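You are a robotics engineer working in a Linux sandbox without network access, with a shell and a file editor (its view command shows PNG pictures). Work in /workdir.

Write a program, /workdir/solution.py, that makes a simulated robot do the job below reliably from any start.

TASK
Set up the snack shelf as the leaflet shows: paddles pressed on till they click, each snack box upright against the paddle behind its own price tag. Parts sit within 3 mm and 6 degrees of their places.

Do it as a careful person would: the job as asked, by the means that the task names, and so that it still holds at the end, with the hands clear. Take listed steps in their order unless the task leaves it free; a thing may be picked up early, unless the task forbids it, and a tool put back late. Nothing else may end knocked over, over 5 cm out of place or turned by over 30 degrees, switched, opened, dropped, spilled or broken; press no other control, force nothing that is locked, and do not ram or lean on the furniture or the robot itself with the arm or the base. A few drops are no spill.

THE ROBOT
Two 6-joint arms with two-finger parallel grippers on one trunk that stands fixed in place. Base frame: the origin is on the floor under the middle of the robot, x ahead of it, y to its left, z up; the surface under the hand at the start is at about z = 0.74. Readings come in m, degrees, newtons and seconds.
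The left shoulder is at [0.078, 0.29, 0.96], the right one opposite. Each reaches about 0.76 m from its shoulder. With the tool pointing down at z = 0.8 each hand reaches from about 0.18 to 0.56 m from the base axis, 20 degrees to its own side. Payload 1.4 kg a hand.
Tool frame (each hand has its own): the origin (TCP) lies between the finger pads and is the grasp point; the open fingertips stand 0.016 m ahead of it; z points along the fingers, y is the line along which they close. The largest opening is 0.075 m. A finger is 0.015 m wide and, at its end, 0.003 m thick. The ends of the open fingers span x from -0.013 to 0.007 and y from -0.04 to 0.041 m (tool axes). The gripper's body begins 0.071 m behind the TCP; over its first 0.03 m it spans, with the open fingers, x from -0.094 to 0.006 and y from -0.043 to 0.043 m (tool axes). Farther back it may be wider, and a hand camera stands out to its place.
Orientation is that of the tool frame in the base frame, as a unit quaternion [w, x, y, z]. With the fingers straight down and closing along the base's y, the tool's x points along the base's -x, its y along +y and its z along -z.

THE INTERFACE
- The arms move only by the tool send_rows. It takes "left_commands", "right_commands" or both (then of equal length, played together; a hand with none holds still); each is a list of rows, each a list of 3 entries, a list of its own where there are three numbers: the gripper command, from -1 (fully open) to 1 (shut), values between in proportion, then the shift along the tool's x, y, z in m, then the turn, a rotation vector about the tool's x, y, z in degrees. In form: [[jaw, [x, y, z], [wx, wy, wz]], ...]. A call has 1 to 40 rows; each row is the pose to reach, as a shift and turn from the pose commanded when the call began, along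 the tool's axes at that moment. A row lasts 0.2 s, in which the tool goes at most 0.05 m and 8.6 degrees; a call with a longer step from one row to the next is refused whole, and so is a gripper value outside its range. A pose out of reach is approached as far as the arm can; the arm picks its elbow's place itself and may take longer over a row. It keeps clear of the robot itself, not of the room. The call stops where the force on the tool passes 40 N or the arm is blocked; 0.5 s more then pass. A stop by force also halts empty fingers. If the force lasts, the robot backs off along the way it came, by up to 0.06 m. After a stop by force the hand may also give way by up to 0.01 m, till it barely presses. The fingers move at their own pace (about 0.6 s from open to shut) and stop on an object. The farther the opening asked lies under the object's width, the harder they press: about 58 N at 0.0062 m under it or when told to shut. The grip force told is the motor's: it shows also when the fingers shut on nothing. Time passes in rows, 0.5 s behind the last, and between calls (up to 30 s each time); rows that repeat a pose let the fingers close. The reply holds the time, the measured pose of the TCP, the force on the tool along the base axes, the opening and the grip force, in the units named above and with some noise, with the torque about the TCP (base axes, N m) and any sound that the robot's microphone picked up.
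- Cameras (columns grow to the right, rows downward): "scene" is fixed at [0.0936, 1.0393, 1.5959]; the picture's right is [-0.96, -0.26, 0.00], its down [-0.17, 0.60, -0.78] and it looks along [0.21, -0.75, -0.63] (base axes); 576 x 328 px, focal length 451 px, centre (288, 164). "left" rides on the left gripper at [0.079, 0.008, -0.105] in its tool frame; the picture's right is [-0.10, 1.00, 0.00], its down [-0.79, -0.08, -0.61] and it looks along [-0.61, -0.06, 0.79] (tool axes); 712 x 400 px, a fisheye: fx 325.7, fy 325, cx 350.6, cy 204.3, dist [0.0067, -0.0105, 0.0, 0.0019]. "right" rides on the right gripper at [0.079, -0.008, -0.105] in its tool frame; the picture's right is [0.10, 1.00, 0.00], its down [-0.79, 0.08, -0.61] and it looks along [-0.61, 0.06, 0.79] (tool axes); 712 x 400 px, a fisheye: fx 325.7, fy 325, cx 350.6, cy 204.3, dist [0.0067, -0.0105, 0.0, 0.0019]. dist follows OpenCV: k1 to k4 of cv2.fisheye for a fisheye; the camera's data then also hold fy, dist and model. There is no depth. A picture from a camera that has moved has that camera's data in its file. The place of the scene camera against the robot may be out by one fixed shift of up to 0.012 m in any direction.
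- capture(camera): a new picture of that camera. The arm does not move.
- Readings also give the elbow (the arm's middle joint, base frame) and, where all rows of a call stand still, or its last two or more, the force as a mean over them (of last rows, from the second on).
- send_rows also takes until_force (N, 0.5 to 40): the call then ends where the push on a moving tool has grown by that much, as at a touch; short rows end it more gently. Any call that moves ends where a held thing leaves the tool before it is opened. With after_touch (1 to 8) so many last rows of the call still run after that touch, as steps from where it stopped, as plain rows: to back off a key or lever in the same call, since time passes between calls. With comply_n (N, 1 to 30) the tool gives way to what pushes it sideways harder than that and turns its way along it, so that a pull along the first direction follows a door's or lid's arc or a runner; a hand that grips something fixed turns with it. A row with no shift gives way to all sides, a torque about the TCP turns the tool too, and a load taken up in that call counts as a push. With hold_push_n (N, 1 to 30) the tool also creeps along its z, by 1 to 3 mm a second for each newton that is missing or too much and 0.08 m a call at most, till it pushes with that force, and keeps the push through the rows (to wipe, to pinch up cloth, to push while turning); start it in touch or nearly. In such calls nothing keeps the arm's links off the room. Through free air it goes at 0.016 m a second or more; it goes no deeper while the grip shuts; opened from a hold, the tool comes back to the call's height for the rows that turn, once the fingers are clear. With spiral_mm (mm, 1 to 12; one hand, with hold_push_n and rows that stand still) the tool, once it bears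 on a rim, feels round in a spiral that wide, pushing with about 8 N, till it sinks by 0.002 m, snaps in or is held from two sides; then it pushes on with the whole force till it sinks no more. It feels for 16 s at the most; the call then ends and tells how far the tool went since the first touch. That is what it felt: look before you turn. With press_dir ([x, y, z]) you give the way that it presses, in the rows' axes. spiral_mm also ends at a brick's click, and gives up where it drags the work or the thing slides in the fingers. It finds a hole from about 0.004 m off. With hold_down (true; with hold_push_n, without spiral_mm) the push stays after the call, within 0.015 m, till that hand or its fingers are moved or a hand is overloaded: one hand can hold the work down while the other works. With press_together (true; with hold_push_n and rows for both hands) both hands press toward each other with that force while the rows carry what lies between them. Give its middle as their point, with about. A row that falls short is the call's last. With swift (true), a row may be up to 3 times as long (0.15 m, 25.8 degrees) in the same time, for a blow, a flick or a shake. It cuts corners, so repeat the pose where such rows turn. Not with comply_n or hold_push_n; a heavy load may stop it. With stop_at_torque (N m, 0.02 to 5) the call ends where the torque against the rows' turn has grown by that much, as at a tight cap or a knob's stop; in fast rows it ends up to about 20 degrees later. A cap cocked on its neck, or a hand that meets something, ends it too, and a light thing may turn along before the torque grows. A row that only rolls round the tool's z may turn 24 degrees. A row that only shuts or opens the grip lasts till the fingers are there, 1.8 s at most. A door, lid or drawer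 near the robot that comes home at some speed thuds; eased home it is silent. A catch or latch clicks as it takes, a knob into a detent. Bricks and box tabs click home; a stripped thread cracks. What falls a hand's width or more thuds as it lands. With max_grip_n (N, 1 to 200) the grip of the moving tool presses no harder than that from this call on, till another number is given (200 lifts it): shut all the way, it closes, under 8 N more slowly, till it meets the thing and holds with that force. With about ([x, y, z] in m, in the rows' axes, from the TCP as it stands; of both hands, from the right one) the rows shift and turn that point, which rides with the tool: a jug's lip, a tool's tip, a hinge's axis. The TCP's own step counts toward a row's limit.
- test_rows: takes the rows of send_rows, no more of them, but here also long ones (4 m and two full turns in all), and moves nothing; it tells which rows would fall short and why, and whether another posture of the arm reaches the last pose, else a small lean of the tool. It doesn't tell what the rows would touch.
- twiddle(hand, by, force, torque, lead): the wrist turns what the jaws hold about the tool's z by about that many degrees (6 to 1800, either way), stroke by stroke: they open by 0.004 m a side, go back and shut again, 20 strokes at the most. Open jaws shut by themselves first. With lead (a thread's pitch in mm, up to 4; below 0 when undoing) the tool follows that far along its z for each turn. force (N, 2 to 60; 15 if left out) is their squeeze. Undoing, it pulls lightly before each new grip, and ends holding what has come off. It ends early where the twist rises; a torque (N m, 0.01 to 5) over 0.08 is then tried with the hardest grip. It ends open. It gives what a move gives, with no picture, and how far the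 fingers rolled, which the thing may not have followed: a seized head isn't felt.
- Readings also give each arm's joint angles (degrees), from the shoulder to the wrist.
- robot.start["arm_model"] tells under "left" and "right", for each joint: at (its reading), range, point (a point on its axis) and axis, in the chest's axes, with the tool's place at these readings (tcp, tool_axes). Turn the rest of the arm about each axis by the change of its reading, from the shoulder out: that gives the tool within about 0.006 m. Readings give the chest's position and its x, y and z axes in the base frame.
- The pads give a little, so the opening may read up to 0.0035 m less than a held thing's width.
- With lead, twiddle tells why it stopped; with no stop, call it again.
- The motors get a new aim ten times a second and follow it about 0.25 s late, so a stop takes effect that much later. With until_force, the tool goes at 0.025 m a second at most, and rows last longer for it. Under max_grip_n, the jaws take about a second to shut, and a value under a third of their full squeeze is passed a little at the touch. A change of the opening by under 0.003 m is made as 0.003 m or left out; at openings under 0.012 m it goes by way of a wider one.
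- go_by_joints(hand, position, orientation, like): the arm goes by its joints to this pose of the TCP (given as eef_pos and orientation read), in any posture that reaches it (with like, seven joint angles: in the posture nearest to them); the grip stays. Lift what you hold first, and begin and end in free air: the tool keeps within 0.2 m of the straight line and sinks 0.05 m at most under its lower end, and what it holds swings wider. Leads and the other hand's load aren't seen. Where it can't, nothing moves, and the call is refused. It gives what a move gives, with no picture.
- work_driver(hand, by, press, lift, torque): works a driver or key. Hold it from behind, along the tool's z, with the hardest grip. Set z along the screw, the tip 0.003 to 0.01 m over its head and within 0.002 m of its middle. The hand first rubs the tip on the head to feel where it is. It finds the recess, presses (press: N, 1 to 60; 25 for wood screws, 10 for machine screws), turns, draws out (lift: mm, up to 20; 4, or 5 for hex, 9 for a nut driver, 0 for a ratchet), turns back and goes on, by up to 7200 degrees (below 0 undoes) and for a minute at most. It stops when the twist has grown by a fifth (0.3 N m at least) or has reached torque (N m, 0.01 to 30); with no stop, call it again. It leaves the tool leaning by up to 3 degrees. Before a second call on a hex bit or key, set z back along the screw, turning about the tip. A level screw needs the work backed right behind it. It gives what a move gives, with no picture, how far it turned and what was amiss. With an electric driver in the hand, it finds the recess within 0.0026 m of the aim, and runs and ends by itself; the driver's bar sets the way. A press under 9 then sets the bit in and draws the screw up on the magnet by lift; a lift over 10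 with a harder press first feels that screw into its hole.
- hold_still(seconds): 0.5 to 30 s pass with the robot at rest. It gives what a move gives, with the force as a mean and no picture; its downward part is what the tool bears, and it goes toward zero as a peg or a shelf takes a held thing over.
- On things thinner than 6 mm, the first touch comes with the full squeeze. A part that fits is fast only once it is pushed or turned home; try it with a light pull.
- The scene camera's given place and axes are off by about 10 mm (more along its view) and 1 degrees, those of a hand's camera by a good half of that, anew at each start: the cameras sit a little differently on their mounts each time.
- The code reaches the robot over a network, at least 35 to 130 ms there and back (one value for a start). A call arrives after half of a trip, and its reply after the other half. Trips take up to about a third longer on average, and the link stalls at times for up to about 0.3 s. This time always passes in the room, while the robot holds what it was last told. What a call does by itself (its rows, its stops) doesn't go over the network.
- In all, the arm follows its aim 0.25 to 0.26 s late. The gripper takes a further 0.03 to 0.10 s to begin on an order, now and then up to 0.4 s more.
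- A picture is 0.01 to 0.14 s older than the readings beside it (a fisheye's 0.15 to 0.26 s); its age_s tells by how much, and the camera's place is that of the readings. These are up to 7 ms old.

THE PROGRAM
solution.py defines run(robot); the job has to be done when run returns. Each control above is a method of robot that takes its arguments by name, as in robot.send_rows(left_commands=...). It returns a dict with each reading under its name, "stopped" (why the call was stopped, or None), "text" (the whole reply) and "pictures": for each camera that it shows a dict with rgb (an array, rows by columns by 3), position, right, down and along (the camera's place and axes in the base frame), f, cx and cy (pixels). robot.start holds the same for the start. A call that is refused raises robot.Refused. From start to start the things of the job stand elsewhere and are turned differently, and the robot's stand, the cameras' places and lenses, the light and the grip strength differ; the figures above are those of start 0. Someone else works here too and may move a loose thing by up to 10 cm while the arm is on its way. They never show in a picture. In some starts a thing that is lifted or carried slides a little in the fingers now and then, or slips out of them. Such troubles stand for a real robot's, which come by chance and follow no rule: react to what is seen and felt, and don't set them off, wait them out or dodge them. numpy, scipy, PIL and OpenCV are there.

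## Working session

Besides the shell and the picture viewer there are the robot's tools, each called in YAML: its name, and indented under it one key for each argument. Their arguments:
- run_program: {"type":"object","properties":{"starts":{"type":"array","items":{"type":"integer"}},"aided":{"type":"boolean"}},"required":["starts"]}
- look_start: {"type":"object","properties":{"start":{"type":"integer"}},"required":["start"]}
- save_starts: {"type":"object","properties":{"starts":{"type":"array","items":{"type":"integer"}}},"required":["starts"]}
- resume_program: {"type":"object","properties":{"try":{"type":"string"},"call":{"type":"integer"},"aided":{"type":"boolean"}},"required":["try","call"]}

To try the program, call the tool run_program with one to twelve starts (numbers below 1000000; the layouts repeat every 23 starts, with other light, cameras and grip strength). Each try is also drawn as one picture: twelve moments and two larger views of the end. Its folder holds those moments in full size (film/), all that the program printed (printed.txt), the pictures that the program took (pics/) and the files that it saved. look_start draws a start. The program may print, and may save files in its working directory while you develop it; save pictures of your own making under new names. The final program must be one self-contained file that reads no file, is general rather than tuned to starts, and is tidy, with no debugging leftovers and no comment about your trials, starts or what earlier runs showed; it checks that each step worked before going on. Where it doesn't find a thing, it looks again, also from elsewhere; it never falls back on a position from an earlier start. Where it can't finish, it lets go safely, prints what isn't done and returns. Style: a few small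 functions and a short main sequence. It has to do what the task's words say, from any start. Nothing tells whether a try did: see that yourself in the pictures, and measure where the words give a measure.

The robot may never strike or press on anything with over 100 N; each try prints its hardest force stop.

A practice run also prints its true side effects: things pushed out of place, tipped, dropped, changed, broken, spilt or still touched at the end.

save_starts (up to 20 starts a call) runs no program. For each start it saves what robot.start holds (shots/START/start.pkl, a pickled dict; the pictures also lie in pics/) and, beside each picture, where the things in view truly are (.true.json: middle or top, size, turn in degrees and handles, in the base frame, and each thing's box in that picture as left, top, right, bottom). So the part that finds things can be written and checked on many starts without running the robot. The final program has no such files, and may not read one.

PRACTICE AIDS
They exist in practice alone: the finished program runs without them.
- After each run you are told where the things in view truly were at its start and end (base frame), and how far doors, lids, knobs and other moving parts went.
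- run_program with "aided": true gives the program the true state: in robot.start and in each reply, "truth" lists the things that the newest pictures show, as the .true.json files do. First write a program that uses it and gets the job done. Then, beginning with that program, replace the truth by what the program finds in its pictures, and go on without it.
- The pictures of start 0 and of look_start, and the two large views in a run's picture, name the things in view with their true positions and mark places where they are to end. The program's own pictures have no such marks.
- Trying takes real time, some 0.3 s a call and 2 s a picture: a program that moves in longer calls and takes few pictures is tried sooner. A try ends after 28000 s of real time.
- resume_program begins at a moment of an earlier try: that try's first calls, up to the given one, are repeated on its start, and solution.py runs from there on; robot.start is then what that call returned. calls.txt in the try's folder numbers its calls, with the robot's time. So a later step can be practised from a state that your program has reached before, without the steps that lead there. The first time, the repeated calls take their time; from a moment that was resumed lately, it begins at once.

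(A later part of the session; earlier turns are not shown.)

```bash
cd /workdir; wc -l src/*
```

```text
      0 src/__pycache__
    131 src/a_geo.py
    174 src/b_shape.py
    189 src/c_see.py
    210 src/d_world.py
    105 src/e_find.py
    213 src/f_arm.py
    115 src/g_plan.py
    328 src/h_job.py
   1465 totalwc: src/__pycache__: Is a directory
```

```bash
cd /workdir; cat src/a_geo* src/b_shape*
```

```text
"""Sets up the snack shelf: tracks, paddles, dividers, price tags and boxes, in the leaflet's order.

Lengths are in mm and angles in degrees. The world frame is the base frame raised to the table top.
A thing's own frame has its origin under its middle, x along its width and y toward its back.
"""
import contextlib
import copy
import itertools

import cv2
import numpy as np
from scipy.spatial.transform import Rotation

inv, norm = np.linalg.inv, np.linalg.norm
TABLE = 740
SIDE = {'left': 1, 'right': -1}


# ---------------------------------------------------------------- poses

def move(x=0, y=0, z=0):
    x, y, z = np.broadcast_arrays(x, y, z)
    M = np.tile(np.eye(4), x.shape + (1, 1))
    M[..., :3, 3] = np.stack([x, y, z], -1)
    return M


def turn(axis, angle):
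    a = np.radians(angle)
    i, j = (axis + 1) % 3, (axis + 2) % 3
    M = np.tile(np.eye(4), np.shape(a) + (1, 1))
    M[..., i, i] = M[..., j, j] = np.cos(a)
    M[..., j, i], M[..., i, j] = np.sin(a), -np.sin(a)
    return M


def pose_of(step):
    """The pose that a step (shift, rotation vector) stands for."""
    step = np.asarray(step, float)
    M = move(*np.moveaxis(step[..., :3], -1, 0))
    M[..., :3, :3] = Rotation.from_rotvec(np.radians(step[..., 3:])).as_matrix()
    return M


def step_of(M):
    return np.concatenate([M[..., :3, 3], np.degrees(Rotation.from_matrix(M[..., :3, :3]).as_rotvec())], -1)


def carry(M, points):
    return points @ np.swapaxes(M[..., :3, :3], -1, -2) + M[..., None, :3, 3]


def flat(x, y, yaw):
    return move(x, y) @ turn(2, yaw)


def yaw_of(M):
    return np.degrees(np.arctan2(M[..., 1, 0], M[..., 0, 0]))


def unit(v):
    return v / (norm(v, axis=-1, keepdims=True) + 1e-12)


def ramp(value, low, high):
    return np.clip((value - low) / (high - low), 0, 1)


def grid(*axes):
    return np.array(list(itertools.product(*axes)), float)


# ---------------------------------------------------------------- kinematics

LOW, HIGH = np.array([-143, -83, 7, -83, 7, -113]), np.array([168, 113, 170, 83, 173, 113])
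DOWN = turn(1, 180)


def links(side, q):
    """The frames of shoulder, elbow, wrist and tool at joint angles q."""
    q = np.moveaxis(q, -1, 0)
    shoulder = move(60, 300 * side, 220) @ turn(2, -side * q[0]) @ move(20) @ turn(1, q[1])
    elbow = shoulder @ move(z=264) @ turn(1, q[2] - 90)
    wrist = elbow @ move(245, 0, 60) @ turn(1, q[3] - 90)
    tool = wrist @ move(z=-74) @ turn(0, side * (q[4] - 90)) @ turn(2, side * q[5]) @ move(-44, 0, -166.3) @ DOWN
    return shoulder, elbow, wrist, tool


def forward(side, q):
    return links(side, q)[3]


def backward(side, M):
    """Joint angles for the tool pose M; out of reach the arm comes out stretched."""
    x, z = M[..., :3, 0], M[..., :3, 2]
    centre = M[..., :3, 3] - 166.3 * z - 44 * x - [60, 300 * side, 220]
    out = unit(centre * [1, 1, 0])
    across = np.cross([0, 0, 1], out)
    dip = np.arctan2((z * out).sum(-1), z[..., 2]) % (2 * np.pi)
    axis = out * np.cos(dip)[..., None] - np.sin(dip)[..., None] * [0, 0, 1]
    swing = np.arcsin(np.clip((z * across).sum(-1), -1, 1))
    roll = np.arctan2((x * np.cross(z, axis)).sum(-1), (x * axis).sum(-1))
    r, h = (centre * out).sum(-1) - 20 - 74 * np.sin(dip), centre[..., 2] - 74 * np.cos(dip)
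    upper, fore = 264, np.hypot(245, 60)
    bend = np.arccos(np.clip((r * r + h * h - upper ** 2 - fore ** 2) / (2 * upper * fore), -1, 1))
    shoulder = np.arctan2(r, h) - np.arctan2(fore * np.sin(bend), upper + fore * np.cos(bend))
    elbow = bend + np.arctan2(60, 245)
    heading = np.arctan2(out[..., 1], out[..., 0])
    return np.degrees(np.stack([-side * heading, shoulder, elbow, dip - shoulder - elbow,
                                np.pi / 2 + side * swing, -side * roll], -1))


def room(q):
    """Degrees left to the nearest joint limit or to the stretched arm."""
    return np.minimum(np.minimum(q - LOW, HIGH - q).min(-1), np.minimum((q[..., 2] - 26) / 2, 80 - q[..., 3]))


def tool_at(point, yaw=0, pitch=0):
    """The tool at point, leaning by pitch from straight down toward the heading yaw."""
    return move(*point) @ turn(2, yaw) @ turn(1, -pitch) @ DOWN


def hand_balls(side, opening):
    """Balls (centre, radius) that stand for the fingers, the gripper, the wrist and the camera, in the tool frame."""
    edges = np.array([[(7, 0, 13, 0), (7, 0, -57, 0)], [(7, 3, 13, 0), (7, 23, -57, 0)], [(-4, 0, 13, 0), (-47, 0, -33, 0)],
                      [(-4, 3, 13, 0), (-47, 12, -33, 0)], [(2, 0, 13, 0), (-30, 0, -57, 0)], [(-47, 5, -33, 0), (-88, 8, -57, 0)]])
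    along = np.array([0, .08, .16, .25, .35, .47, .62, .8, 1])[:, None, None]
    finger = (edges[:, 0] + along * (edges[:, 1] - edges[:, 0])).reshape(-1, 4) + [0, opening / 2, 0, 0]
    body = grid((-82, -63, -44, -25, -6), (-31, -10, 10, 31), [-70], [13])
    others = [(-44, 0, -105, 36), (-44, 0, -166, 55), (85, 8 * side, -114, 18), (55, 4 * side, -110, 10), (25, 0, -105, 12)]
    return np.vstack([finger, finger * [1, -1, 1, 1], body, others])


# ---------------------------------------------------------------- what the things look like

NONE, BARE, DARK, LIGHT, BLACK, GREY, WHITE, WOOD, ORANGE, YELLOW, RED, GREEN = range(12)


def rect(a0, a1, b0, b1):
    return [(a0, b0), (a1, b0), (a1, b1), (a0, b1)]


def arc(a, b, radius, angles):
    return [(a + radius * np.cos(t), b + radius * np.sin(t)) for t in np.radians(angles)]


def prism(outline, low, high, colour, axis=2, crease=0., rounding=.5):
    """Edges as (start, end, one face's normal, the other's, (colour, weight as a crease, rounding))."""
    corners = np.array(outline, float)
    sides = np.roll(corners, -1, 0) - corners
    normals = np.insert(unit(sides[:, ::-1] * [1, -1]), axis, 0, 1)
    up, look, edges = np.eye(3)[axis], (colour, crease, rounding), []
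    for i, (a, b) in enumerate(zip(np.insert(corners, axis, 0, 1), np.insert(corners + sides, axis, 0, 1))):
        edges += [(a + up * low, b + up * low, normals[i], -up, look),
                  (a + up * high, b + up * high, normals[i], up, look),
                  (a + up * low, a + up * high, normals[i], normals[i - 1], look)]
    return edges


def block(box, colour, **more):
    return prism(rect(*box[:4]), *box[4:], colour, **more)


def mark(outline, level, colour, axis=2, side=1):
    """The outline of a hole or a print on a face."""
    return [(a, b, out, np.eye(3)[axis] * side, (colour, -1, 0))
            for a, b, out, _, _ in prism(outline, level, level, colour, axis)[::3]]


class Shape:
    """Solid boxes, and points along the edges that a camera can see."""

    def __init__(self, boxes, edges, spacing=2.5, like=None):
        self.boxes = np.array(boxes, float).reshape(-1, 3, 2)
        self.corners = np.array([grid(*box) for box in self.boxes])
        edges = np.array(edges, float)
        counts = np.maximum(1, norm(edges[:, 1] - edges[:, 0], axis=1) // spacing).astype(int)
        self.counts = counts = like.counts if like else counts
        start, end, first, second, look = np.repeat(edges, counts, 0).transpose(1, 0, 2)
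        points = start + (end - start) * np.concatenate([(np.arange(n) + .5) / n for n in counts])[:, None]
        a, b, c = [depth_in(points + .2 * way, self.boxes).max(1) > 0
                   for way in (first - second, second - first, first + second)]
        self.real = real = like.real if like else (look[:, 1] < 0) | ~((a | b) & ~c | a & b)
        self.points, self.along = points[real], unit(end - start)[real]
        self.first, self.second = first[real], second[real]
        self.colour, self.crease, self.rounding = look[real, 0].astype(int), look[real, 1], look[real, 2]

    def outline(self, eye, pick=slice(None)):
        """Edge points as seen from eye: where they are, the way out of the thing, weight and colour."""
        points, first, second, crease = self.points[pick], self.first[pick], self.second[pick], self.crease[pick]
        sight = unit(eye[..., None, :] - points)
        one, two, painted = (sight * first).sum(-1), (sight * second).sum(-1), crease < 0
        corner = np.where(painted[:, None], first, first + second)
        out = unit(np.cross(self.along[pick], sight))
        out *= np.sign((out * corner).sum(-1, keepdims=True))
        rim = (one * two < 0) & ~painted
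        weight = np.where(painted, two > .25, np.where(rim, 1, (one > 0) * crease))
        points = points + self.rounding[pick, None] * np.where(rim[..., None], out - corner, -.3 * corner)
        return points, out, weight, self.colour[pick] * (rim | painted)


def depth_in(points, boxes):
    """How deep each point lies in each box; negative outside."""
    return np.minimum(points[..., None, :] - boxes[..., 0], boxes[..., 1] - points[..., None, :]).min(-1)


LANES, GUIDES = (-90, 0, 90), (-45, 45)
DIM = dict(
    shelf=dict(W=136.85,Y0=-94,Y1=93.8,H=70,sw=25.64,s0=-89.53,s1=-84.53,zr=30,yr=-79.8,zs=39.9,zf=12.5,ws=133.8,wy=89.6,go=5.22,gy=82.7,gz=49,fy=-72.4,fz=33.4,lw=12.1,l0=11.9,l1=26.9,pr=4.2,pz=15,yf=-57,yb=35,zb=2.4),
    track=dict(w=21,y0=-80,y1=80,h=13.5,tw=10.3,t0=59.5,t1=69,H=30,r=.6,hr=4.9,hf=-62.2,hb=30.4,l0=10.75,l1=13.27,ly0=-78,ly1=50.6,rt=1),
    paddle=dict(w=27,y0=-13,y1=-8.7,H=75,sw=16.5,y2=13,sh=24,r=1,z0=0,ow=10.5,o0=-2.5,o1=6.5),
    divider=dict(t=1.5,l=84,H=62,R=14,r=.5),
    leaflet=dict(w=212,d=162,H=281,z=2,y=0),
    tag=dict(w=25,d=2,H=34,r=.5), box=dict(w=33,d=18,H=95,r=.7), block=dict(w=34,d=48,H=14,r=1), rack=dict(w=35,d=60,H=20,r=1,h=4,i=42))
def G(d): return type('G',(),d)


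def shelf_shape(d, **k):
    g=G(d); W=g.W
    boxes = [(-W,W,g.Y0,g.Y1,g.zb,g.zf),(-W,W,g.Y0,g.yr,g.zb,g.zr),(-W,W,g.wy,g.Y1,g.zb,g.H),(-W,-g.ws,g.yr,g.wy,g.zb,g.zs),(g.ws,W,g.yr,g.wy,g.zb,g.zs)]
    edges = [edge for box in boxes for edge in block(box, NONE)]
    for x in GUIDES:
        for box in (x-g.go,x+g.go,g.gy,g.wy,g.zf,g.gz),(x-g.go,x+g.go,g.yr,g.fy,g.zf,g.fz):
            boxes.append(box)
            edges += [edge for edge in block(box, DARK, rounding=0) if edge[0][0] == edge[1][0]]
    for x in LANES:
        edges += mark(rect(x-g.sw,x+g.sw,g.s0,g.s1), g.zr, DARK)
        edges += mark(rect(x-g.lw,x+g.lw,g.l0,g.l1), g.Y0, LIGHT, 1, -1)
        for y in g.yf, g.yb:
            edges += prism(arc(x, y, g.pr, range(0, 360, 45)), g.zf, g.pz, NONE, rounding=0)
    return Shape(boxes, edges, **k)


def track_shape(d, **k):
    g=G(d); body, tongue = (-g.w,g.w,g.y0,g.y1,0,g.h),(-g.tw,g.tw,g.t0,g.t1,g.h-1,g.H)
    edges = block(body, DARK, rounding=g.r) + block(tongue, ORANGE, rounding=g.rt)
    for y in g.hf, g.hb:
        edges += mark(arc(0, y, g.hr, range(0, 360, 36)), g.h, DARK)
    edges += mark(rect(g.l0,g.l1,g.ly0,g.ly1), g.h, LIGHT) + mark(rect(-g.l1,-g.l0,g.ly0,g.ly1), g.h, LIGHT)
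    return Shape([body, tongue], edges, **k)


def paddle_shape(d, **k):
    g=G(d); plate, socket = (-g.w,g.w,g.y0,g.y1,g.z0,g.H),(-g.sw,g.sw,g.y1-1,g.y2,0,g.sh)
    edges = block(plate, WHITE, rounding=g.r) + block(socket, WHITE, crease=.5, rounding=g.r)
    return Shape([plate, socket], edges, **k)


def divider_shape(d, **k):
    g=G(d); outline = [(-g.l,0),(g.l,0)] + arc(g.l-g.R,g.H-g.R,g.R,(0,30,60,90)) + arc(g.R-g.l,g.H-g.R,g.R,(90,120,150,180))
    return Shape([(-g.t,g.t,-g.l,g.l,0,g.H-8),(-g.t,g.t,-g.l+8,g.l-8,0,g.H)], prism(outline,-g.t,g.t,WHITE,0,rounding=g.r), **k)


def leaflet_shape(d, **k):
    g=G(d); lean = move(0, g.y, g.z) @ turn(0, np.degrees(np.arctan2(g.H, g.d)))
    edges = [(*carry(lean, np.array([a, b])), lean[:3, :3] @ out, lean[:3, :3] @ face, look)
             for a, b, out, face, look in mark(rect(-g.w, g.w, 0, np.hypot(g.d, g.H)), 0, WHITE)]
    return Shape([(-g.w, g.w, g.d * t, g.d + 10, 0, g.H * t) for t in np.linspace(.04, 1, 9)], edges, 6, **k)


def rack_shape(d, **k):
    g=G(d); boxes = [(-g.w,g.w,-g.d,g.d,0,g.h),(-g.w,g.w,-g.d,-g.i,0,g.H),(-g.w,g.w,g.i,g.d,0,g.H)]
    return Shape(boxes, [edge for box in boxes for edge in block(box, WOOD, rounding=g.r)], **k)


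def plain_shape(d, colour, crease, **k):
    g=G(d); box = (-g.w,g.w,-g.d,g.d,0,g.H)
    return Shape([box], block(box, colour, crease=crease, rounding=g.r), **k)


def grips(axis, width, points, spare, cost=0):
    """Ways to close on this width along an axis of a thing, from all sides: (tool pose, width, opening, cost)."""
    across = [turn(2, 90), np.eye(4), turn(0, 90)][axis]
    return [(move(*point) @ across @ turn(2, flip) @ turn(1, tilt) @ move(-2, 0, -8), width, min(75, width + spare), cost)
            for point in points for flip in (0, 180) for tilt in np.arange(0, 360, 7.5)]


class Kind:
    """A kind of thing: its shape, the ways it rests with the colour at some heights, and the ways to grip it."""

    def __init__(self, name, shape, rests, ways=(), force=0, turns=(0,)):
        self.name, self.shape, self.rests, self.force, self.turns = name, shape, rests, force, turn(2, turns)
        if ways:
            self.grips, self.widths, self.openings, self.costs = map(np.array, zip(*ways))


UPRIGHT, FACE_DOWN = np.eye(4), move(0, 37.5, 13) @ turn(0, 90)
COLOURS = {'yellow': YELLOW, 'red': RED, 'green': GREEN}
SHELF = Kind('shelf', shelf_shape(DIM['shelf']), [(UPRIGHT, {8: GREY}), (UPRIGHT, {8: NONE})])
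LEAFLET = Kind('leaflet', leaflet_shape(DIM['leaflet']), [(UPRIGHT, {8: WHITE})])
RACK = Kind('rack', rack_shape(DIM['rack']), [(UPRIGHT, {3: WOOD, 18: WOOD})], turns=(0, 180))
BLOCK = Kind('tag block', plain_shape(DIM['block'], WOOD, 0), [(UPRIGHT, {12: WOOD})], turns=(0, 180))
HOLDERS = RACK, BLOCK
TRACK = Kind('track', track_shape(DIM['track']), [(UPRIGHT, {10: BLACK, 24: ORANGE})],
             [way for y in (-60, -35, -12, 12, 35, 60) for way in grips(0, 42, [(0, y, 11)], 18, (y / 50) ** 2)]
             + grips(1, 9, [(0, 64, 25)], 14, 4), 200)
PADDLE = Kind('paddle', paddle_shape(DIM['paddle']), [(UPRIGHT, {12: WHITE, 40: WHITE, 66: WHITE}), (FACE_DOWN, {3: WHITE, 20: WHITE})],
              grips(0, 54, [(0, -11, 40), (0, -11, 58)], 18) + grips(0, 54, [(0, -11, 66)], 9, 1.5) + grips(1, 4, [(0, -11, 58)], 20)
              + grips(0, 33, [(0, 3, 12)], 16, .5) + grips(2, 24, [(0, 4, 12)], 20, 1), 200)
DIVIDER = Kind('divider', divider_shape(DIM['divider']), [(move(z=4), {38: WHITE, 58: WHITE})],
               [way for y in (-60, -30, 0, 30, 60) for way in grips(0, 3, [(0, y, 46)], 20, (y / 45) ** 2)], 200, (0, 180))
TAGS = [Kind(name + ' tag', plain_shape(DIM['tag'], colour, 0), [(move(z=4), {22: colour, 33: colour})],
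             grips(0, 50, [(0, 0, 29)], 18) + grips(1, 4, [(0, 0, 29)], 16, 3), 20, (0, 180)) for name, colour in COLOURS.items()]
BOXES = [Kind(name + ' box', plain_shape(DIM['box'], colour, .5), [(UPRIGHT, {60: colour, 90: colour})],
              grips(0, 66, [(0, 0, 74)], 9) + grips(1, 36, [(0, 0, 87)], 16, 1), 10, (0, 180)) for name, colour in COLOURS.items()]
```

```bash
cd /workdir; cat src/c_see.py src/d_world.py
```

```text
# ---------------------------------------------------------------- pictures

class Picture:
    """A hand camera's picture, with the arm's readings at that moment."""

    def __init__(self, arm, shot, close_up=False):
        self.arm, self.q, self.aim, self.gap, self.close_up = arm, arm.q, arm.aim, arm.gap, close_up
        self.focal, self.centre = np.array([shot['f'], shot['fy']]), np.array([shot['cx'], shot['cy']])
        self.dist, self.rgb = shot['dist'], shot['rgb']
        self.forget()

    def forget(self):
        rows, columns = np.indices(self.rgb.shape[:2])
        self.frame = np.hypot(columns - self.centre[0], rows - self.centre[1]) < 337
        self.frame[:4] = self.frame[-4:] = False
        self.maps, self.free = {}, self.frame & self.beside_hand()

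    def camera(self, change=None):
        return self.arm.pose(change, self) @ self.arm.mount(change)

    def project(self, points):
        radius = np.hypot(points[..., 0], points[..., 1]) + 1e-9
        angle = np.arctan2(radius, points[..., 2])
        bent = angle * np.polyval([*self.dist[::-1], 1], angle * angle)
        return points[..., :2] * (bent / radius)[..., None] * self.focal + self.centre

    def beside_hand(self):
        half, view = self.gap / 2, inv(self.arm.mount())
        parts = [[(7, 0, 16), (7, 3, 16), (-3, 0, 16), (7, 0, -20), (7, 10.5, -20), (-35, 0, -20)],
                 [(7, 0, -20), (7, 10.5, -20), (-35, 0, -20), (7, 0, -57), (7, 25, -57), (-80, 0, -57)],
                 grid((-90, 8), (-half, 25), (-55, -72))]
        return self.outside([carry(view, (np.array(part) + [0, half, 0]) * [1, side, 1]) for part in parts for side in (-1, 1)])

    def outside(self, hulls):
        """The pixels beside the convex bodies with these corners, given in the camera's frame."""
        mask = np.ones(self.rgb.shape[:2], np.uint8)
        for corners in hulls:
            dense = np.linspace(corners[:, None], corners[None], 5).reshape(-1, 3)
            if (dense[:, 2] > 0).any():
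                cv2.fillConvexPoly(mask, cv2.convexHull(self.project(dense[dense[:, 2] > 0]).astype(np.int32)), 0)
        return cv2.erode(mask, np.ones((7, 7))) > 0

    def cached(self, key, make):
        if key not in self.maps:
            self.maps[key] = make()
        return self.maps[key]

    def smooth(self):
        return self.cached('smooth', lambda: cv2.GaussianBlur(self.rgb.astype(np.float32), (0, 0), .6))

    def edges(self, blur):
        """Edge strength and direction (as a doubled angle), spread over blur pixels."""
        def sharp():
            image = np.log(cv2.GaussianBlur(self.rgb.astype(np.float32), (0, 0), 1) + 25)
            x, y = cv2.Sobel(image, -1, 1, 0, scale=1 / 8), cv2.Sobel(image, -1, 0, 1, scale=1 / 8)
            xx, yy, xy = (x * x).mean(2), (y * y).mean(2), (x * y).mean(2)
            size = np.maximum(np.sqrt(xx + yy) - .004, 0)
            return np.dstack([xx - yy, 2 * xy]) * (size / (size + .015) / (xx + yy + 1e-9) * self.free)[..., None]
        return self.cached(('edges', blur), lambda: (cv2.GaussianBlur(self.cached('sharp', sharp), (0, 0), blur)
                                                     * max(1, blur / 1.5)).astype(np.float16))

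    def colours(self):
        """For each pixel and each colour of the job, how well it fits, from 0 to 255."""
        def make():
            red, green, blue = np.moveaxis(np.log(cv2.GaussianBlur(self.smooth(), (0, 0), .7) + 12) - self.arm.table_colour, -1, 0)
            light, warm, leafy = (red + green + blue) / 3, red - blue, green - (red + blue) / 2
            hue, vivid = np.degrees(np.arctan2(leafy, warm)), np.hypot(warm, 3 * leafy)
            bare, pale = ramp(warm + .03 * light, .08, .02) * ramp(vivid, .3, .15), light + 2.2 * (warm - .12)
            glare = ramp(self.smooth()[..., 2], 246, 253)
            bare, plain = bare * (1 - glare), (1 - bare) * (1 - glare) * ramp(vivid, .48, .34)
            fits = [0 * light, bare, ramp(light, .3, -2.2), ramp(light, -2.2, .3), plain * ramp(light, -.4, -1.1),
                    plain * ramp(light, -1.4, -.8) * ramp(pale, .3, -.05), plain * ramp(pale, -.7, 0),
                    ramp(vivid, .22, .36) * ramp(vivid, .9, .7) * ramp(abs(hue - 5), 10, 4),
                    ramp(vivid, .6, 1.5) * ramp(abs(hue - 4), 14, 7), ramp(vivid, .4, 1.1) * ramp(abs(hue - 16), 10, 5),
                    ramp(vivid, .2, .9) * ramp(abs(hue + 18), 18, 8), ramp(vivid, .3, .9) * ramp(abs(hue - 55), 42, 28)]
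            return (np.dstack(fits) * 255).astype(np.uint8)
        return self.cached('colours', make)

    def at(self, pixels):
        height, width = self.free.shape
        pixels = np.rint(pixels).astype(int)
        return pixels[..., 1].clip(0, height - 1), pixels[..., 0].clip(0, width - 1)

    def lines(self, M, points, along, out):
        """Pixels of edge points, the outward normals there, and the pixels per mm of edge."""
        pixels, ahead, aside = [self.project(carry(M, p)) for p in (points, points + .1 * along, points + .1 * out)]
        normal = unit(ahead - pixels)[..., ::-1] * [-1, 1]
        return pixels, normal * np.sign(((aside - pixels) * normal).sum(-1, keepdims=True)), norm(ahead - pixels, axis=-1) * 10

    def response(self, pixels, normal, colour, blur):
        """How much the picture looks like the edges drawn at these pixels."""
        field, x, y = self.edges(blur)[self.at(pixels)], normal[..., 0], normal[..., 1]
        inner, outer = [self.colours()[(*self.at(pixels + side * (blur + .5) * normal), colour)] / 255 for side in (-1, 1)]
        return field[..., 0] * (x * x - y * y) + field[..., 1] * 2 * x * y + np.clip(inner - outer, -.4, .6)

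    def nearest_edges(self, pixels, normal, colour, reverse, spread):
        """Offset to the nearest fitting edge along each normal, and its strength; reverse weighs those of reversed colours."""
        offsets = np.arange(-int(5 * spread + 5), int(5 * spread + 5) + 1) / 2
        probes = pixels[:, None] + normal[:, None] * offsets[:, None]
        rows = [(probes + normal[:, None, ::-1] * [k, -k]).astype(np.float32) for k in (-1.5, 0, 1.5)]
        profile = sum(cv2.remap(self.smooth(), row, None, cv2.INTER_CUBIC) for row in rows) / 3
        slope = np.sqrt(((profile[:, 2:] - profile[:, :-2]) ** 2).mean(-1))
        tint = self.colours()[(*self.at(probes), colour[:, None])] / 255
        a, b, c, offsets = slope[:, :-2], slope[:, 1:-1], slope[:, 2:], offsets[2:-2]
        strength = np.maximum(b - 1.5, 0) * (b >= a) * (b > c)
        strength *= np.where(tint[:, :-4] - tint[:, 4:] > -.02, 1, reverse[:, None]) / (strength + 4)
        best = np.arange(len(b)), (strength * np.exp(-.5 * (offsets / spread) ** 2)).argmax(1)
        a, b, c = a[best], b[best], c[best]
        return offsets[best[1]] + .25 * (a - c) / np.minimum(a - 2 * b + c, -1e-6) * (strength[best] > 0), strength[best]


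def hidden(points, eye, solids):
    """Which points lie behind one of the solids (pairs of pose and boxes), seen from eye."""
    views = inv(np.array([pose for pose, boxes in solids for _ in boxes]))
    boxes = np.concatenate([boxes for _, boxes in solids])[:, None]
    start = carry(views, points)
    rate = 1 / (carry(views, eye[None]) - start + 1e-9)
    a, b = (boxes[..., 0] + .3 - start) * rate, (boxes[..., 1] - .3 - start) * rate
    enter, leave = np.minimum(a, b).max(-1), np.maximum(a, b).min(-1)
    return ((enter < leave) & (leave > 0) & (enter < 1)).any(0)


class Fit:
    """Fits a shape's pose in the camera's frame to the edges of a picture, from a guess and its covariance."""

    def __init__(self, picture, shape, guess, doubt, others, seed):
        self.picture, self.shape, self.guess, self.doubt, self.others = picture, shape, guess, doubt, others
        self.pose, self.support, self.amount, self.dazzled, self.spread, self.surprise = guess, 0, 0, 0, 0, 0
        if self.choose_points():
            self.spread = np.sqrt(np.median(((self.slopes() @ doubt) * self.slopes()).sum(1)))
            if self.spread > 1:
                self.pose = guess @ pose_of(self.scatter(np.random.default_rng(seed)))
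            if self.choose_points():
                self.polish()

    def choose_points(self):
        picture, shape, eye = self.picture, self.shape, inv(self.pose)[:3, 3]
        points, out, weight, colour = shape.outline(eye)
        pixels, _, scale = picture.lines(self.pose, points, shape.along, out)
        before_hand = (carry(picture.arm.mount() @ self.pose, points)[:, 0] > 10) & picture.frame[picture.at(pixels)]
        seen = np.flatnonzero((weight > 0) & (picture.free[picture.at(pixels)] | before_hand))
        if len(seen):
            seen = seen[~hidden(carry(self.pose, shape.points[seen]), np.zeros(3), [(self.pose, shape.boxes)] + self.others)]
        self.seen, self.edge, self.colour = seen, (points[seen], shape.along[seen], out[seen]), colour[seen]
        self.weight = (weight * np.minimum(1, scale / 1.6))[seen]
        return self.weight.sum() > 8

    def slopes(self):
        """How far each edge point moves along its normal, for each component of a step."""
        pixels, normal, _ = self.picture.lines(self.pose, *self.edge)
        moved = self.picture.project(carry(self.pose @ pose_of(np.eye(6) * .01), self.edge[0]))
        return ((moved - pixels) * normal).sum(-1).T * 100

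    def scatter(self, rng):
        """The best step among ever closer random trials."""
        mean, scatter = np.zeros(6), self.doubt * 2
        few = rng.permutation(len(self.seen))[:150]
        _, normal, _ = self.picture.lines(self.pose, *[part[few] for part in self.edge])
        for blur in np.repeat([b for b in (8, 4, 2, 1) if b < 1.1 * self.spread], 3):
            steps = rng.multivariate_normal(mean, scatter, 250)
            pixels = self.picture.project(carry(self.guess @ pose_of(steps), self.edge[0][few]))
            merit = self.picture.response(pixels, normal, self.colour[few], blur) @ self.weight[few]
            merit -= .3 * (steps @ inv(self.doubt) * steps).sum(1)
            best = steps[np.argsort(-merit)[:25]]
            mean, scatter = best.mean(0), np.cov(best.T) * 1.3 + scatter * .12
        return mean

    def polish(self):
        reverse = .4 * (self.shape.crease[self.seen] >= 0) * self.picture.close_up
        for spread in 2, 1.5, 1, 1:
            pixels, normal, _ = self.picture.lines(self.pose, *self.edge)
            offset, strength = self.picture.nearest_edges(pixels, normal, self.colour, reverse, spread)
            slopes, so_far, step = self.slopes(), step_of(inv(self.guess) @ self.pose), np.zeros(6)
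            for _ in range(4):
                weight = self.weight * strength / (1 + ((offset - slopes @ step) / (.7 * spread)) ** 2) ** 2
                self.sureness, pull = slopes.T @ (slopes * weight[:, None]), slopes.T @ (weight * offset)
                step = np.linalg.solve(self.sureness + inv(self.doubt), pull - inv(self.doubt) @ so_far)
            self.pose, self.pull = self.pose @ pose_of(step), pull - self.sureness @ step
        self.matched = (strength > .1) & (abs(offset - slopes @ step) < 1)
        self.amount = self.weight.sum()
        self.support = self.weight @ self.matched / self.amount
        self.dazzled = self.weight @ (~self.matched & (self.picture.smooth()[self.picture.at(pixels)].min(-1) > 243))
        self.surprise = np.sqrt((so_far + step) @ inv(self.doubt) @ (so_far + step))

    def share(self):
        """How much of the outline is there, leaving out what glare hides; with little to see, the guess stands."""
        return (self.support * self.amount + 6) / (self.amount - self.dazzled + 6)


# ---------------------------------------------------------------- where things are

# An arm's errors: joint offsets, their drift, sag under gravity, give under the motors' push, base shift, camera mount.
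OFFSET, DRIFT, SAG, GIVE, BASE, MOUNT = np.split(np.arange(31), [6, 12, 16, 22, 25])
USUAL = np.r_[np.zeros(12), 0, -.2, 1.4, 1, -.4, -.1, -.1, -.1, -.1, -.1, np.zeros(9)]
WANDER = np.array([.12, .15, .15, .2, .2, .2])
SPREAD = np.r_[2, 2.5, 2.5, 3, 3, 3, WANDER, .1, .15, .5, .8, [.12] * 6, 4, 4, 2, 5, 5, 9, .7, .7, .7]
ON_TABLE = np.array([1, 1, 0, 0, 0, 1])
MODEL_ERROR = np.diag([.15, .15, .15, .1, .1, .1]) ** 2


class World:
    """One Kalman filter over both arms' errors and the poses of all things."""

    def __init__(self):
        self.members, self.doubt = [], np.zeros((0, 0))

    @property
    def things(self):
        return [member for member in self.members if isinstance(member, Thing) and member.located()]

    def enrol(self, member, spread):
        member.slots = len(self.doubt) + np.arange(len(spread))
        self.members.append(member)
        self.doubt = np.pad(self.doubt, (0, len(spread)))
        self.unsettle(member.slots, np.diag(spread) ** 2)

    def unsettle(self, slots, doubt):
        self.doubt[slots] = self.doubt[:, slots] = 0
        self.doubt[np.ix_(slots, slots)] = doubt

    def state(self):
        return self.doubt.copy(), [(member, dict(vars(member))) for member in self.members]

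    def restore(self, state):
        self.doubt = state[0].copy()
        for member, values in state[1]:
            vars(member).update(values)

    def fade(self, slots, kept, spread):
        self.doubt[slots] *= kept[:, None]
        self.doubt[:, slots] *= kept
        self.doubt[slots, slots] += (1 - kept ** 2) * spread ** 2

    def view(self, picture, thing):
        """The thing in the camera's frame, and how that changes with the filter's state."""
        slots = np.unique(np.r_[picture.arm.slots, thing.chain()])
        change = np.vstack([np.zeros(len(self.doubt)), np.eye(len(self.doubt))[slots] * .01])
        poses = inv(picture.camera(change)) @ thing.pose(change)
        slopes = np.zeros((6, len(self.doubt)))
        slopes[:, slots] = step_of(inv(poses[0]) @ poses[1:]).T * 100
        return poses[0], slopes

    def solids(self, frame, but):
        return [(frame @ thing.pose(), thing.shape.boxes) for thing in self.things if thing is not but]

    def fit(self, picture, thing, tries=1):
        guess, slopes = self.view(picture, thing)
        doubt, others, fits = slopes @ self.doubt @ slopes.T + MODEL_ERROR, self.solids(inv(picture.camera()), thing), []
        while not fits or len(fits) < tries and fits[-1].spread > 2 and fits[-1].support < .85:
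            fits.append(Fit(picture, thing.shape, guess, doubt, others, len(fits)))
        return max(fits, key=lambda fit: fit.support)

    def learn(self, picture, thing, fit):
        soften = inv(np.eye(6) + fit.sureness @ MODEL_ERROR)
        sureness, pull, done = soften @ fit.sureness, soften @ fit.pull, np.zeros(len(self.doubt))
        for _ in range(2):
            now, slopes = self.view(picture, thing)
            gain = self.doubt @ slopes.T @ inv(np.eye(6) + sureness @ slopes @ self.doubt @ slopes.T)
            change = gain @ (pull - sureness @ (step_of(inv(fit.pose) @ now) - slopes @ done))
            for member in self.members:
                member.shift((change - done)[member.slots])
            done = change
        self.doubt -= gain @ sureness @ slopes @ self.doubt
        self.doubt = (self.doubt + self.doubt.T) / 2

    def measure(self, picture, thing, least=.55, tries=3):
        """Corrects the estimates by what the picture shows of the thing, if the fit is good."""
        fit = self.fit(picture, thing, tries)
        fit.good = fit.support > least and fit.surprise < 6
        if fit.good:
            self.learn(picture, thing, fit)
        return fit


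class Thing:
    """A shape at a pose that is kept relative to its bearer: the table (None), another thing or an arm."""

    def __init__(self, world, kind, bearer=None):
        self.world, self.kind, self.shape, self.local, self.bearer = world, kind, kind.shape, np.eye(4), bearer
        self.known, self.latched, self.planned = False, False, None
        world.enrol(self, np.zeros(6))

    def located(self):
        return self.known and (not isinstance(self.bearer, Thing) or self.bearer.located())

    def pose(self, change=None):
        local = self.local if change is None else self.local @ pose_of(change[..., self.slots])
        return local if self.bearer is None else self.bearer.pose(change) @ local

    def chain(self):
        return self.slots if self.bearer is None else np.r_[self.slots, self.bearer.chain()]

    def shift(self, step):
        self.local = self.local @ pose_of(step)

    def slip(self):
        """How far it sits in the hand from the grip that was planned."""
        return norm(step_of(self.local @ self.planned))

    def put(self, bearer, local, spread):
        """Starts the estimate anew."""
        self.bearer, self.local = bearer, local
        self.world.unsettle(self.slots, 0)
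        self.loosen(spread)

    def loosen(self, spread):
        """Adds doubt along the bearer's axes: about the TCP when in a hand, else about the thing's own origin."""
        axes = inv(self.local) @ (np.eye(4) if isinstance(self.bearer, Linkage) else move(*self.local[:3, 3]))
        slopes = step_of(axes @ pose_of(np.eye(6) * .01) @ inv(axes)).T * 100 * spread
        self.world.doubt[np.ix_(self.slots, self.slots)] += slopes @ slopes.T


class Linkage:
    """An arm's readings and what is known of their errors."""

    def __init__(self, world, name, start):
        self.world, self.name, self.side, self.errors = world, name, SIDE[name], USUAL.copy()
        world.enrol(self, SPREAD)
        self.read(start)
        self.aim, self.table_colour = self.q, None
        shot = start['pictures'][name]
        camera = move(*np.array(shot['position']) * 1000 - [0, 0, TABLE])
        camera[:3, :3] = Rotation.from_matrix(np.c_[shot['right'], shot['down'], shot['along']]).as_matrix()
        self.bracket = inv(forward(self.side, self.q)) @ camera

    def read(self, reply):
        """Takes the joint angles, sharpened by the finer reading of the tool's pose."""
        tool = move(*np.array(reply[self.name + '_eef_pos']) * 1000 - [0, 0, TABLE])
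        tool[:3, :3] = Rotation.from_quat(np.roll(reply[self.name + '_orientation'], -1)).as_matrix()
        q, trust = np.delete(reply[self.name + '_joint angles'], 2), np.repeat([.3, .6], 3)
        back = inv(forward(self.side, q))
        slopes = step_of(back @ forward(self.side, q + np.eye(6) * .01)) * 100 * trust
        self.q = q + np.linalg.solve(slopes @ slopes.T + np.eye(6), slopes @ (trust * step_of(back @ tool)))
        self.gap = reply[self.name + '_finger_gap'] * 1000

    def misreading(self, q, errors):
        """What to add to joint readings to get the true angles."""
        upper, fore, dip = np.radians(np.moveaxis(np.cumsum(q[..., 1:4], -1), -1, 0))
        wrist = 1.6 * np.sin(dip)
        elbow = wrist + 5.2 * np.sin(fore - .24)
        loads = np.stack([elbow + 8.6 * np.sin(upper), elbow, wrist, .5 * np.cos(dip) * -np.cos(np.radians(q[..., 4]))], -1)
        return errors[..., OFFSET] + errors[..., DRIFT] + (errors[..., SAG] * loads) @ np.eye(6)[1:5]

    def pose(self, change=None, moment=None):
        """The tool's true pose, now or at the moment of a picture."""
        moment, errors = moment or self, self.errors + (0 if change is None else change[..., self.slots])
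        q = moment.q + self.misreading(moment.q, errors) + errors[..., GIVE] * np.clip(moment.aim - moment.q, -2, 2)
        return move(*np.moveaxis(errors[..., BASE], -1, 0)) @ forward(self.side, q)

    def poses_at(self, q):
        return move(*self.errors[BASE]) @ forward(self.side, q + self.misreading(q, self.errors))

    def joints_for(self, tool):
        """The readings at which the tool truly has this pose."""
        true = backward(self.side, move(*-self.errors[BASE]) @ tool)
        rough = true - self.misreading(true - self.errors[OFFSET], self.errors)
        return true - self.misreading(rough, self.errors)

    def mount(self, change=None):
        return self.bracket @ pose_of(self.errors[MOUNT] + (0 if change is None else change[..., self.slots[MOUNT]]))

    def chain(self):
        return self.slots

    def shift(self, step):
        self.errors = self.errors + step

    def drift(self, moved):
        kept = np.full(6, np.exp(-norm(moved) / 30))
        self.errors = self.errors.copy()
        self.errors[DRIFT] *= kept
        self.world.fade(self.slots[DRIFT], kept, WANDER)


def finger_shape(gap):
    outer = [(7, 3.8, 9.2), (6.9, 5.2, 1.2), (7, 7.6, -12.7), (7, 11, -20.8), (6.8, 16.6, -33.8), (6.7, 21.3, -44.8)]
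    inner = [(-2.6, 0, 14.5), (-16.3, .3, 2.2), (-29.5, 1.1, -13.8), (-46.8, 2.3, -32.8)]
    edges = []
    for (line, out), side in itertools.product([(outer, 1), (inner, -1)], (-1, 1)):
        line = (np.array(line) + [0, gap / 2, 0]) * [1, side, 1]
        edges += [(a, b, (0, side * out, 0), (1, 0, 0), (DARK, -1, 0)) for a, b in zip(line, line[1:])]
    return Shape([(0, 0, 0, 0, 0, 0)], edges, spacing=1.2)


def calibrate_camera(world, pictures):
    """Finds the table's colour, and the camera's place from the fingers, which stand out in the pictures' mean."""
    table, seen = grid(range(220, 560, 10), range(-400, 401, 10), [0]), []
    for picture in pictures:
        where = picture.at(picture.project(carry(inv(picture.camera()), table)))
        seen += list(picture.smooth()[where][picture.free[where]])
    seen = np.log(np.array(seen) + 12)
    pictures[0].arm.table_colour = seen[np.argsort(seen[:, 0] - seen[:, 2])[len(seen) // 20:len(seen) // 2]].mean(0)
    mean = copy.copy(pictures[-1])
    mean.rgb, mean.maps = np.mean([picture.rgb for picture in pictures], 0), {}
    mean.free = np.ones_like(mean.free)
    fingers = Thing(world, Kind('fingers', finger_shape(mean.gap), []), mean.arm)
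    world.measure(mean, fingers, .45)
```

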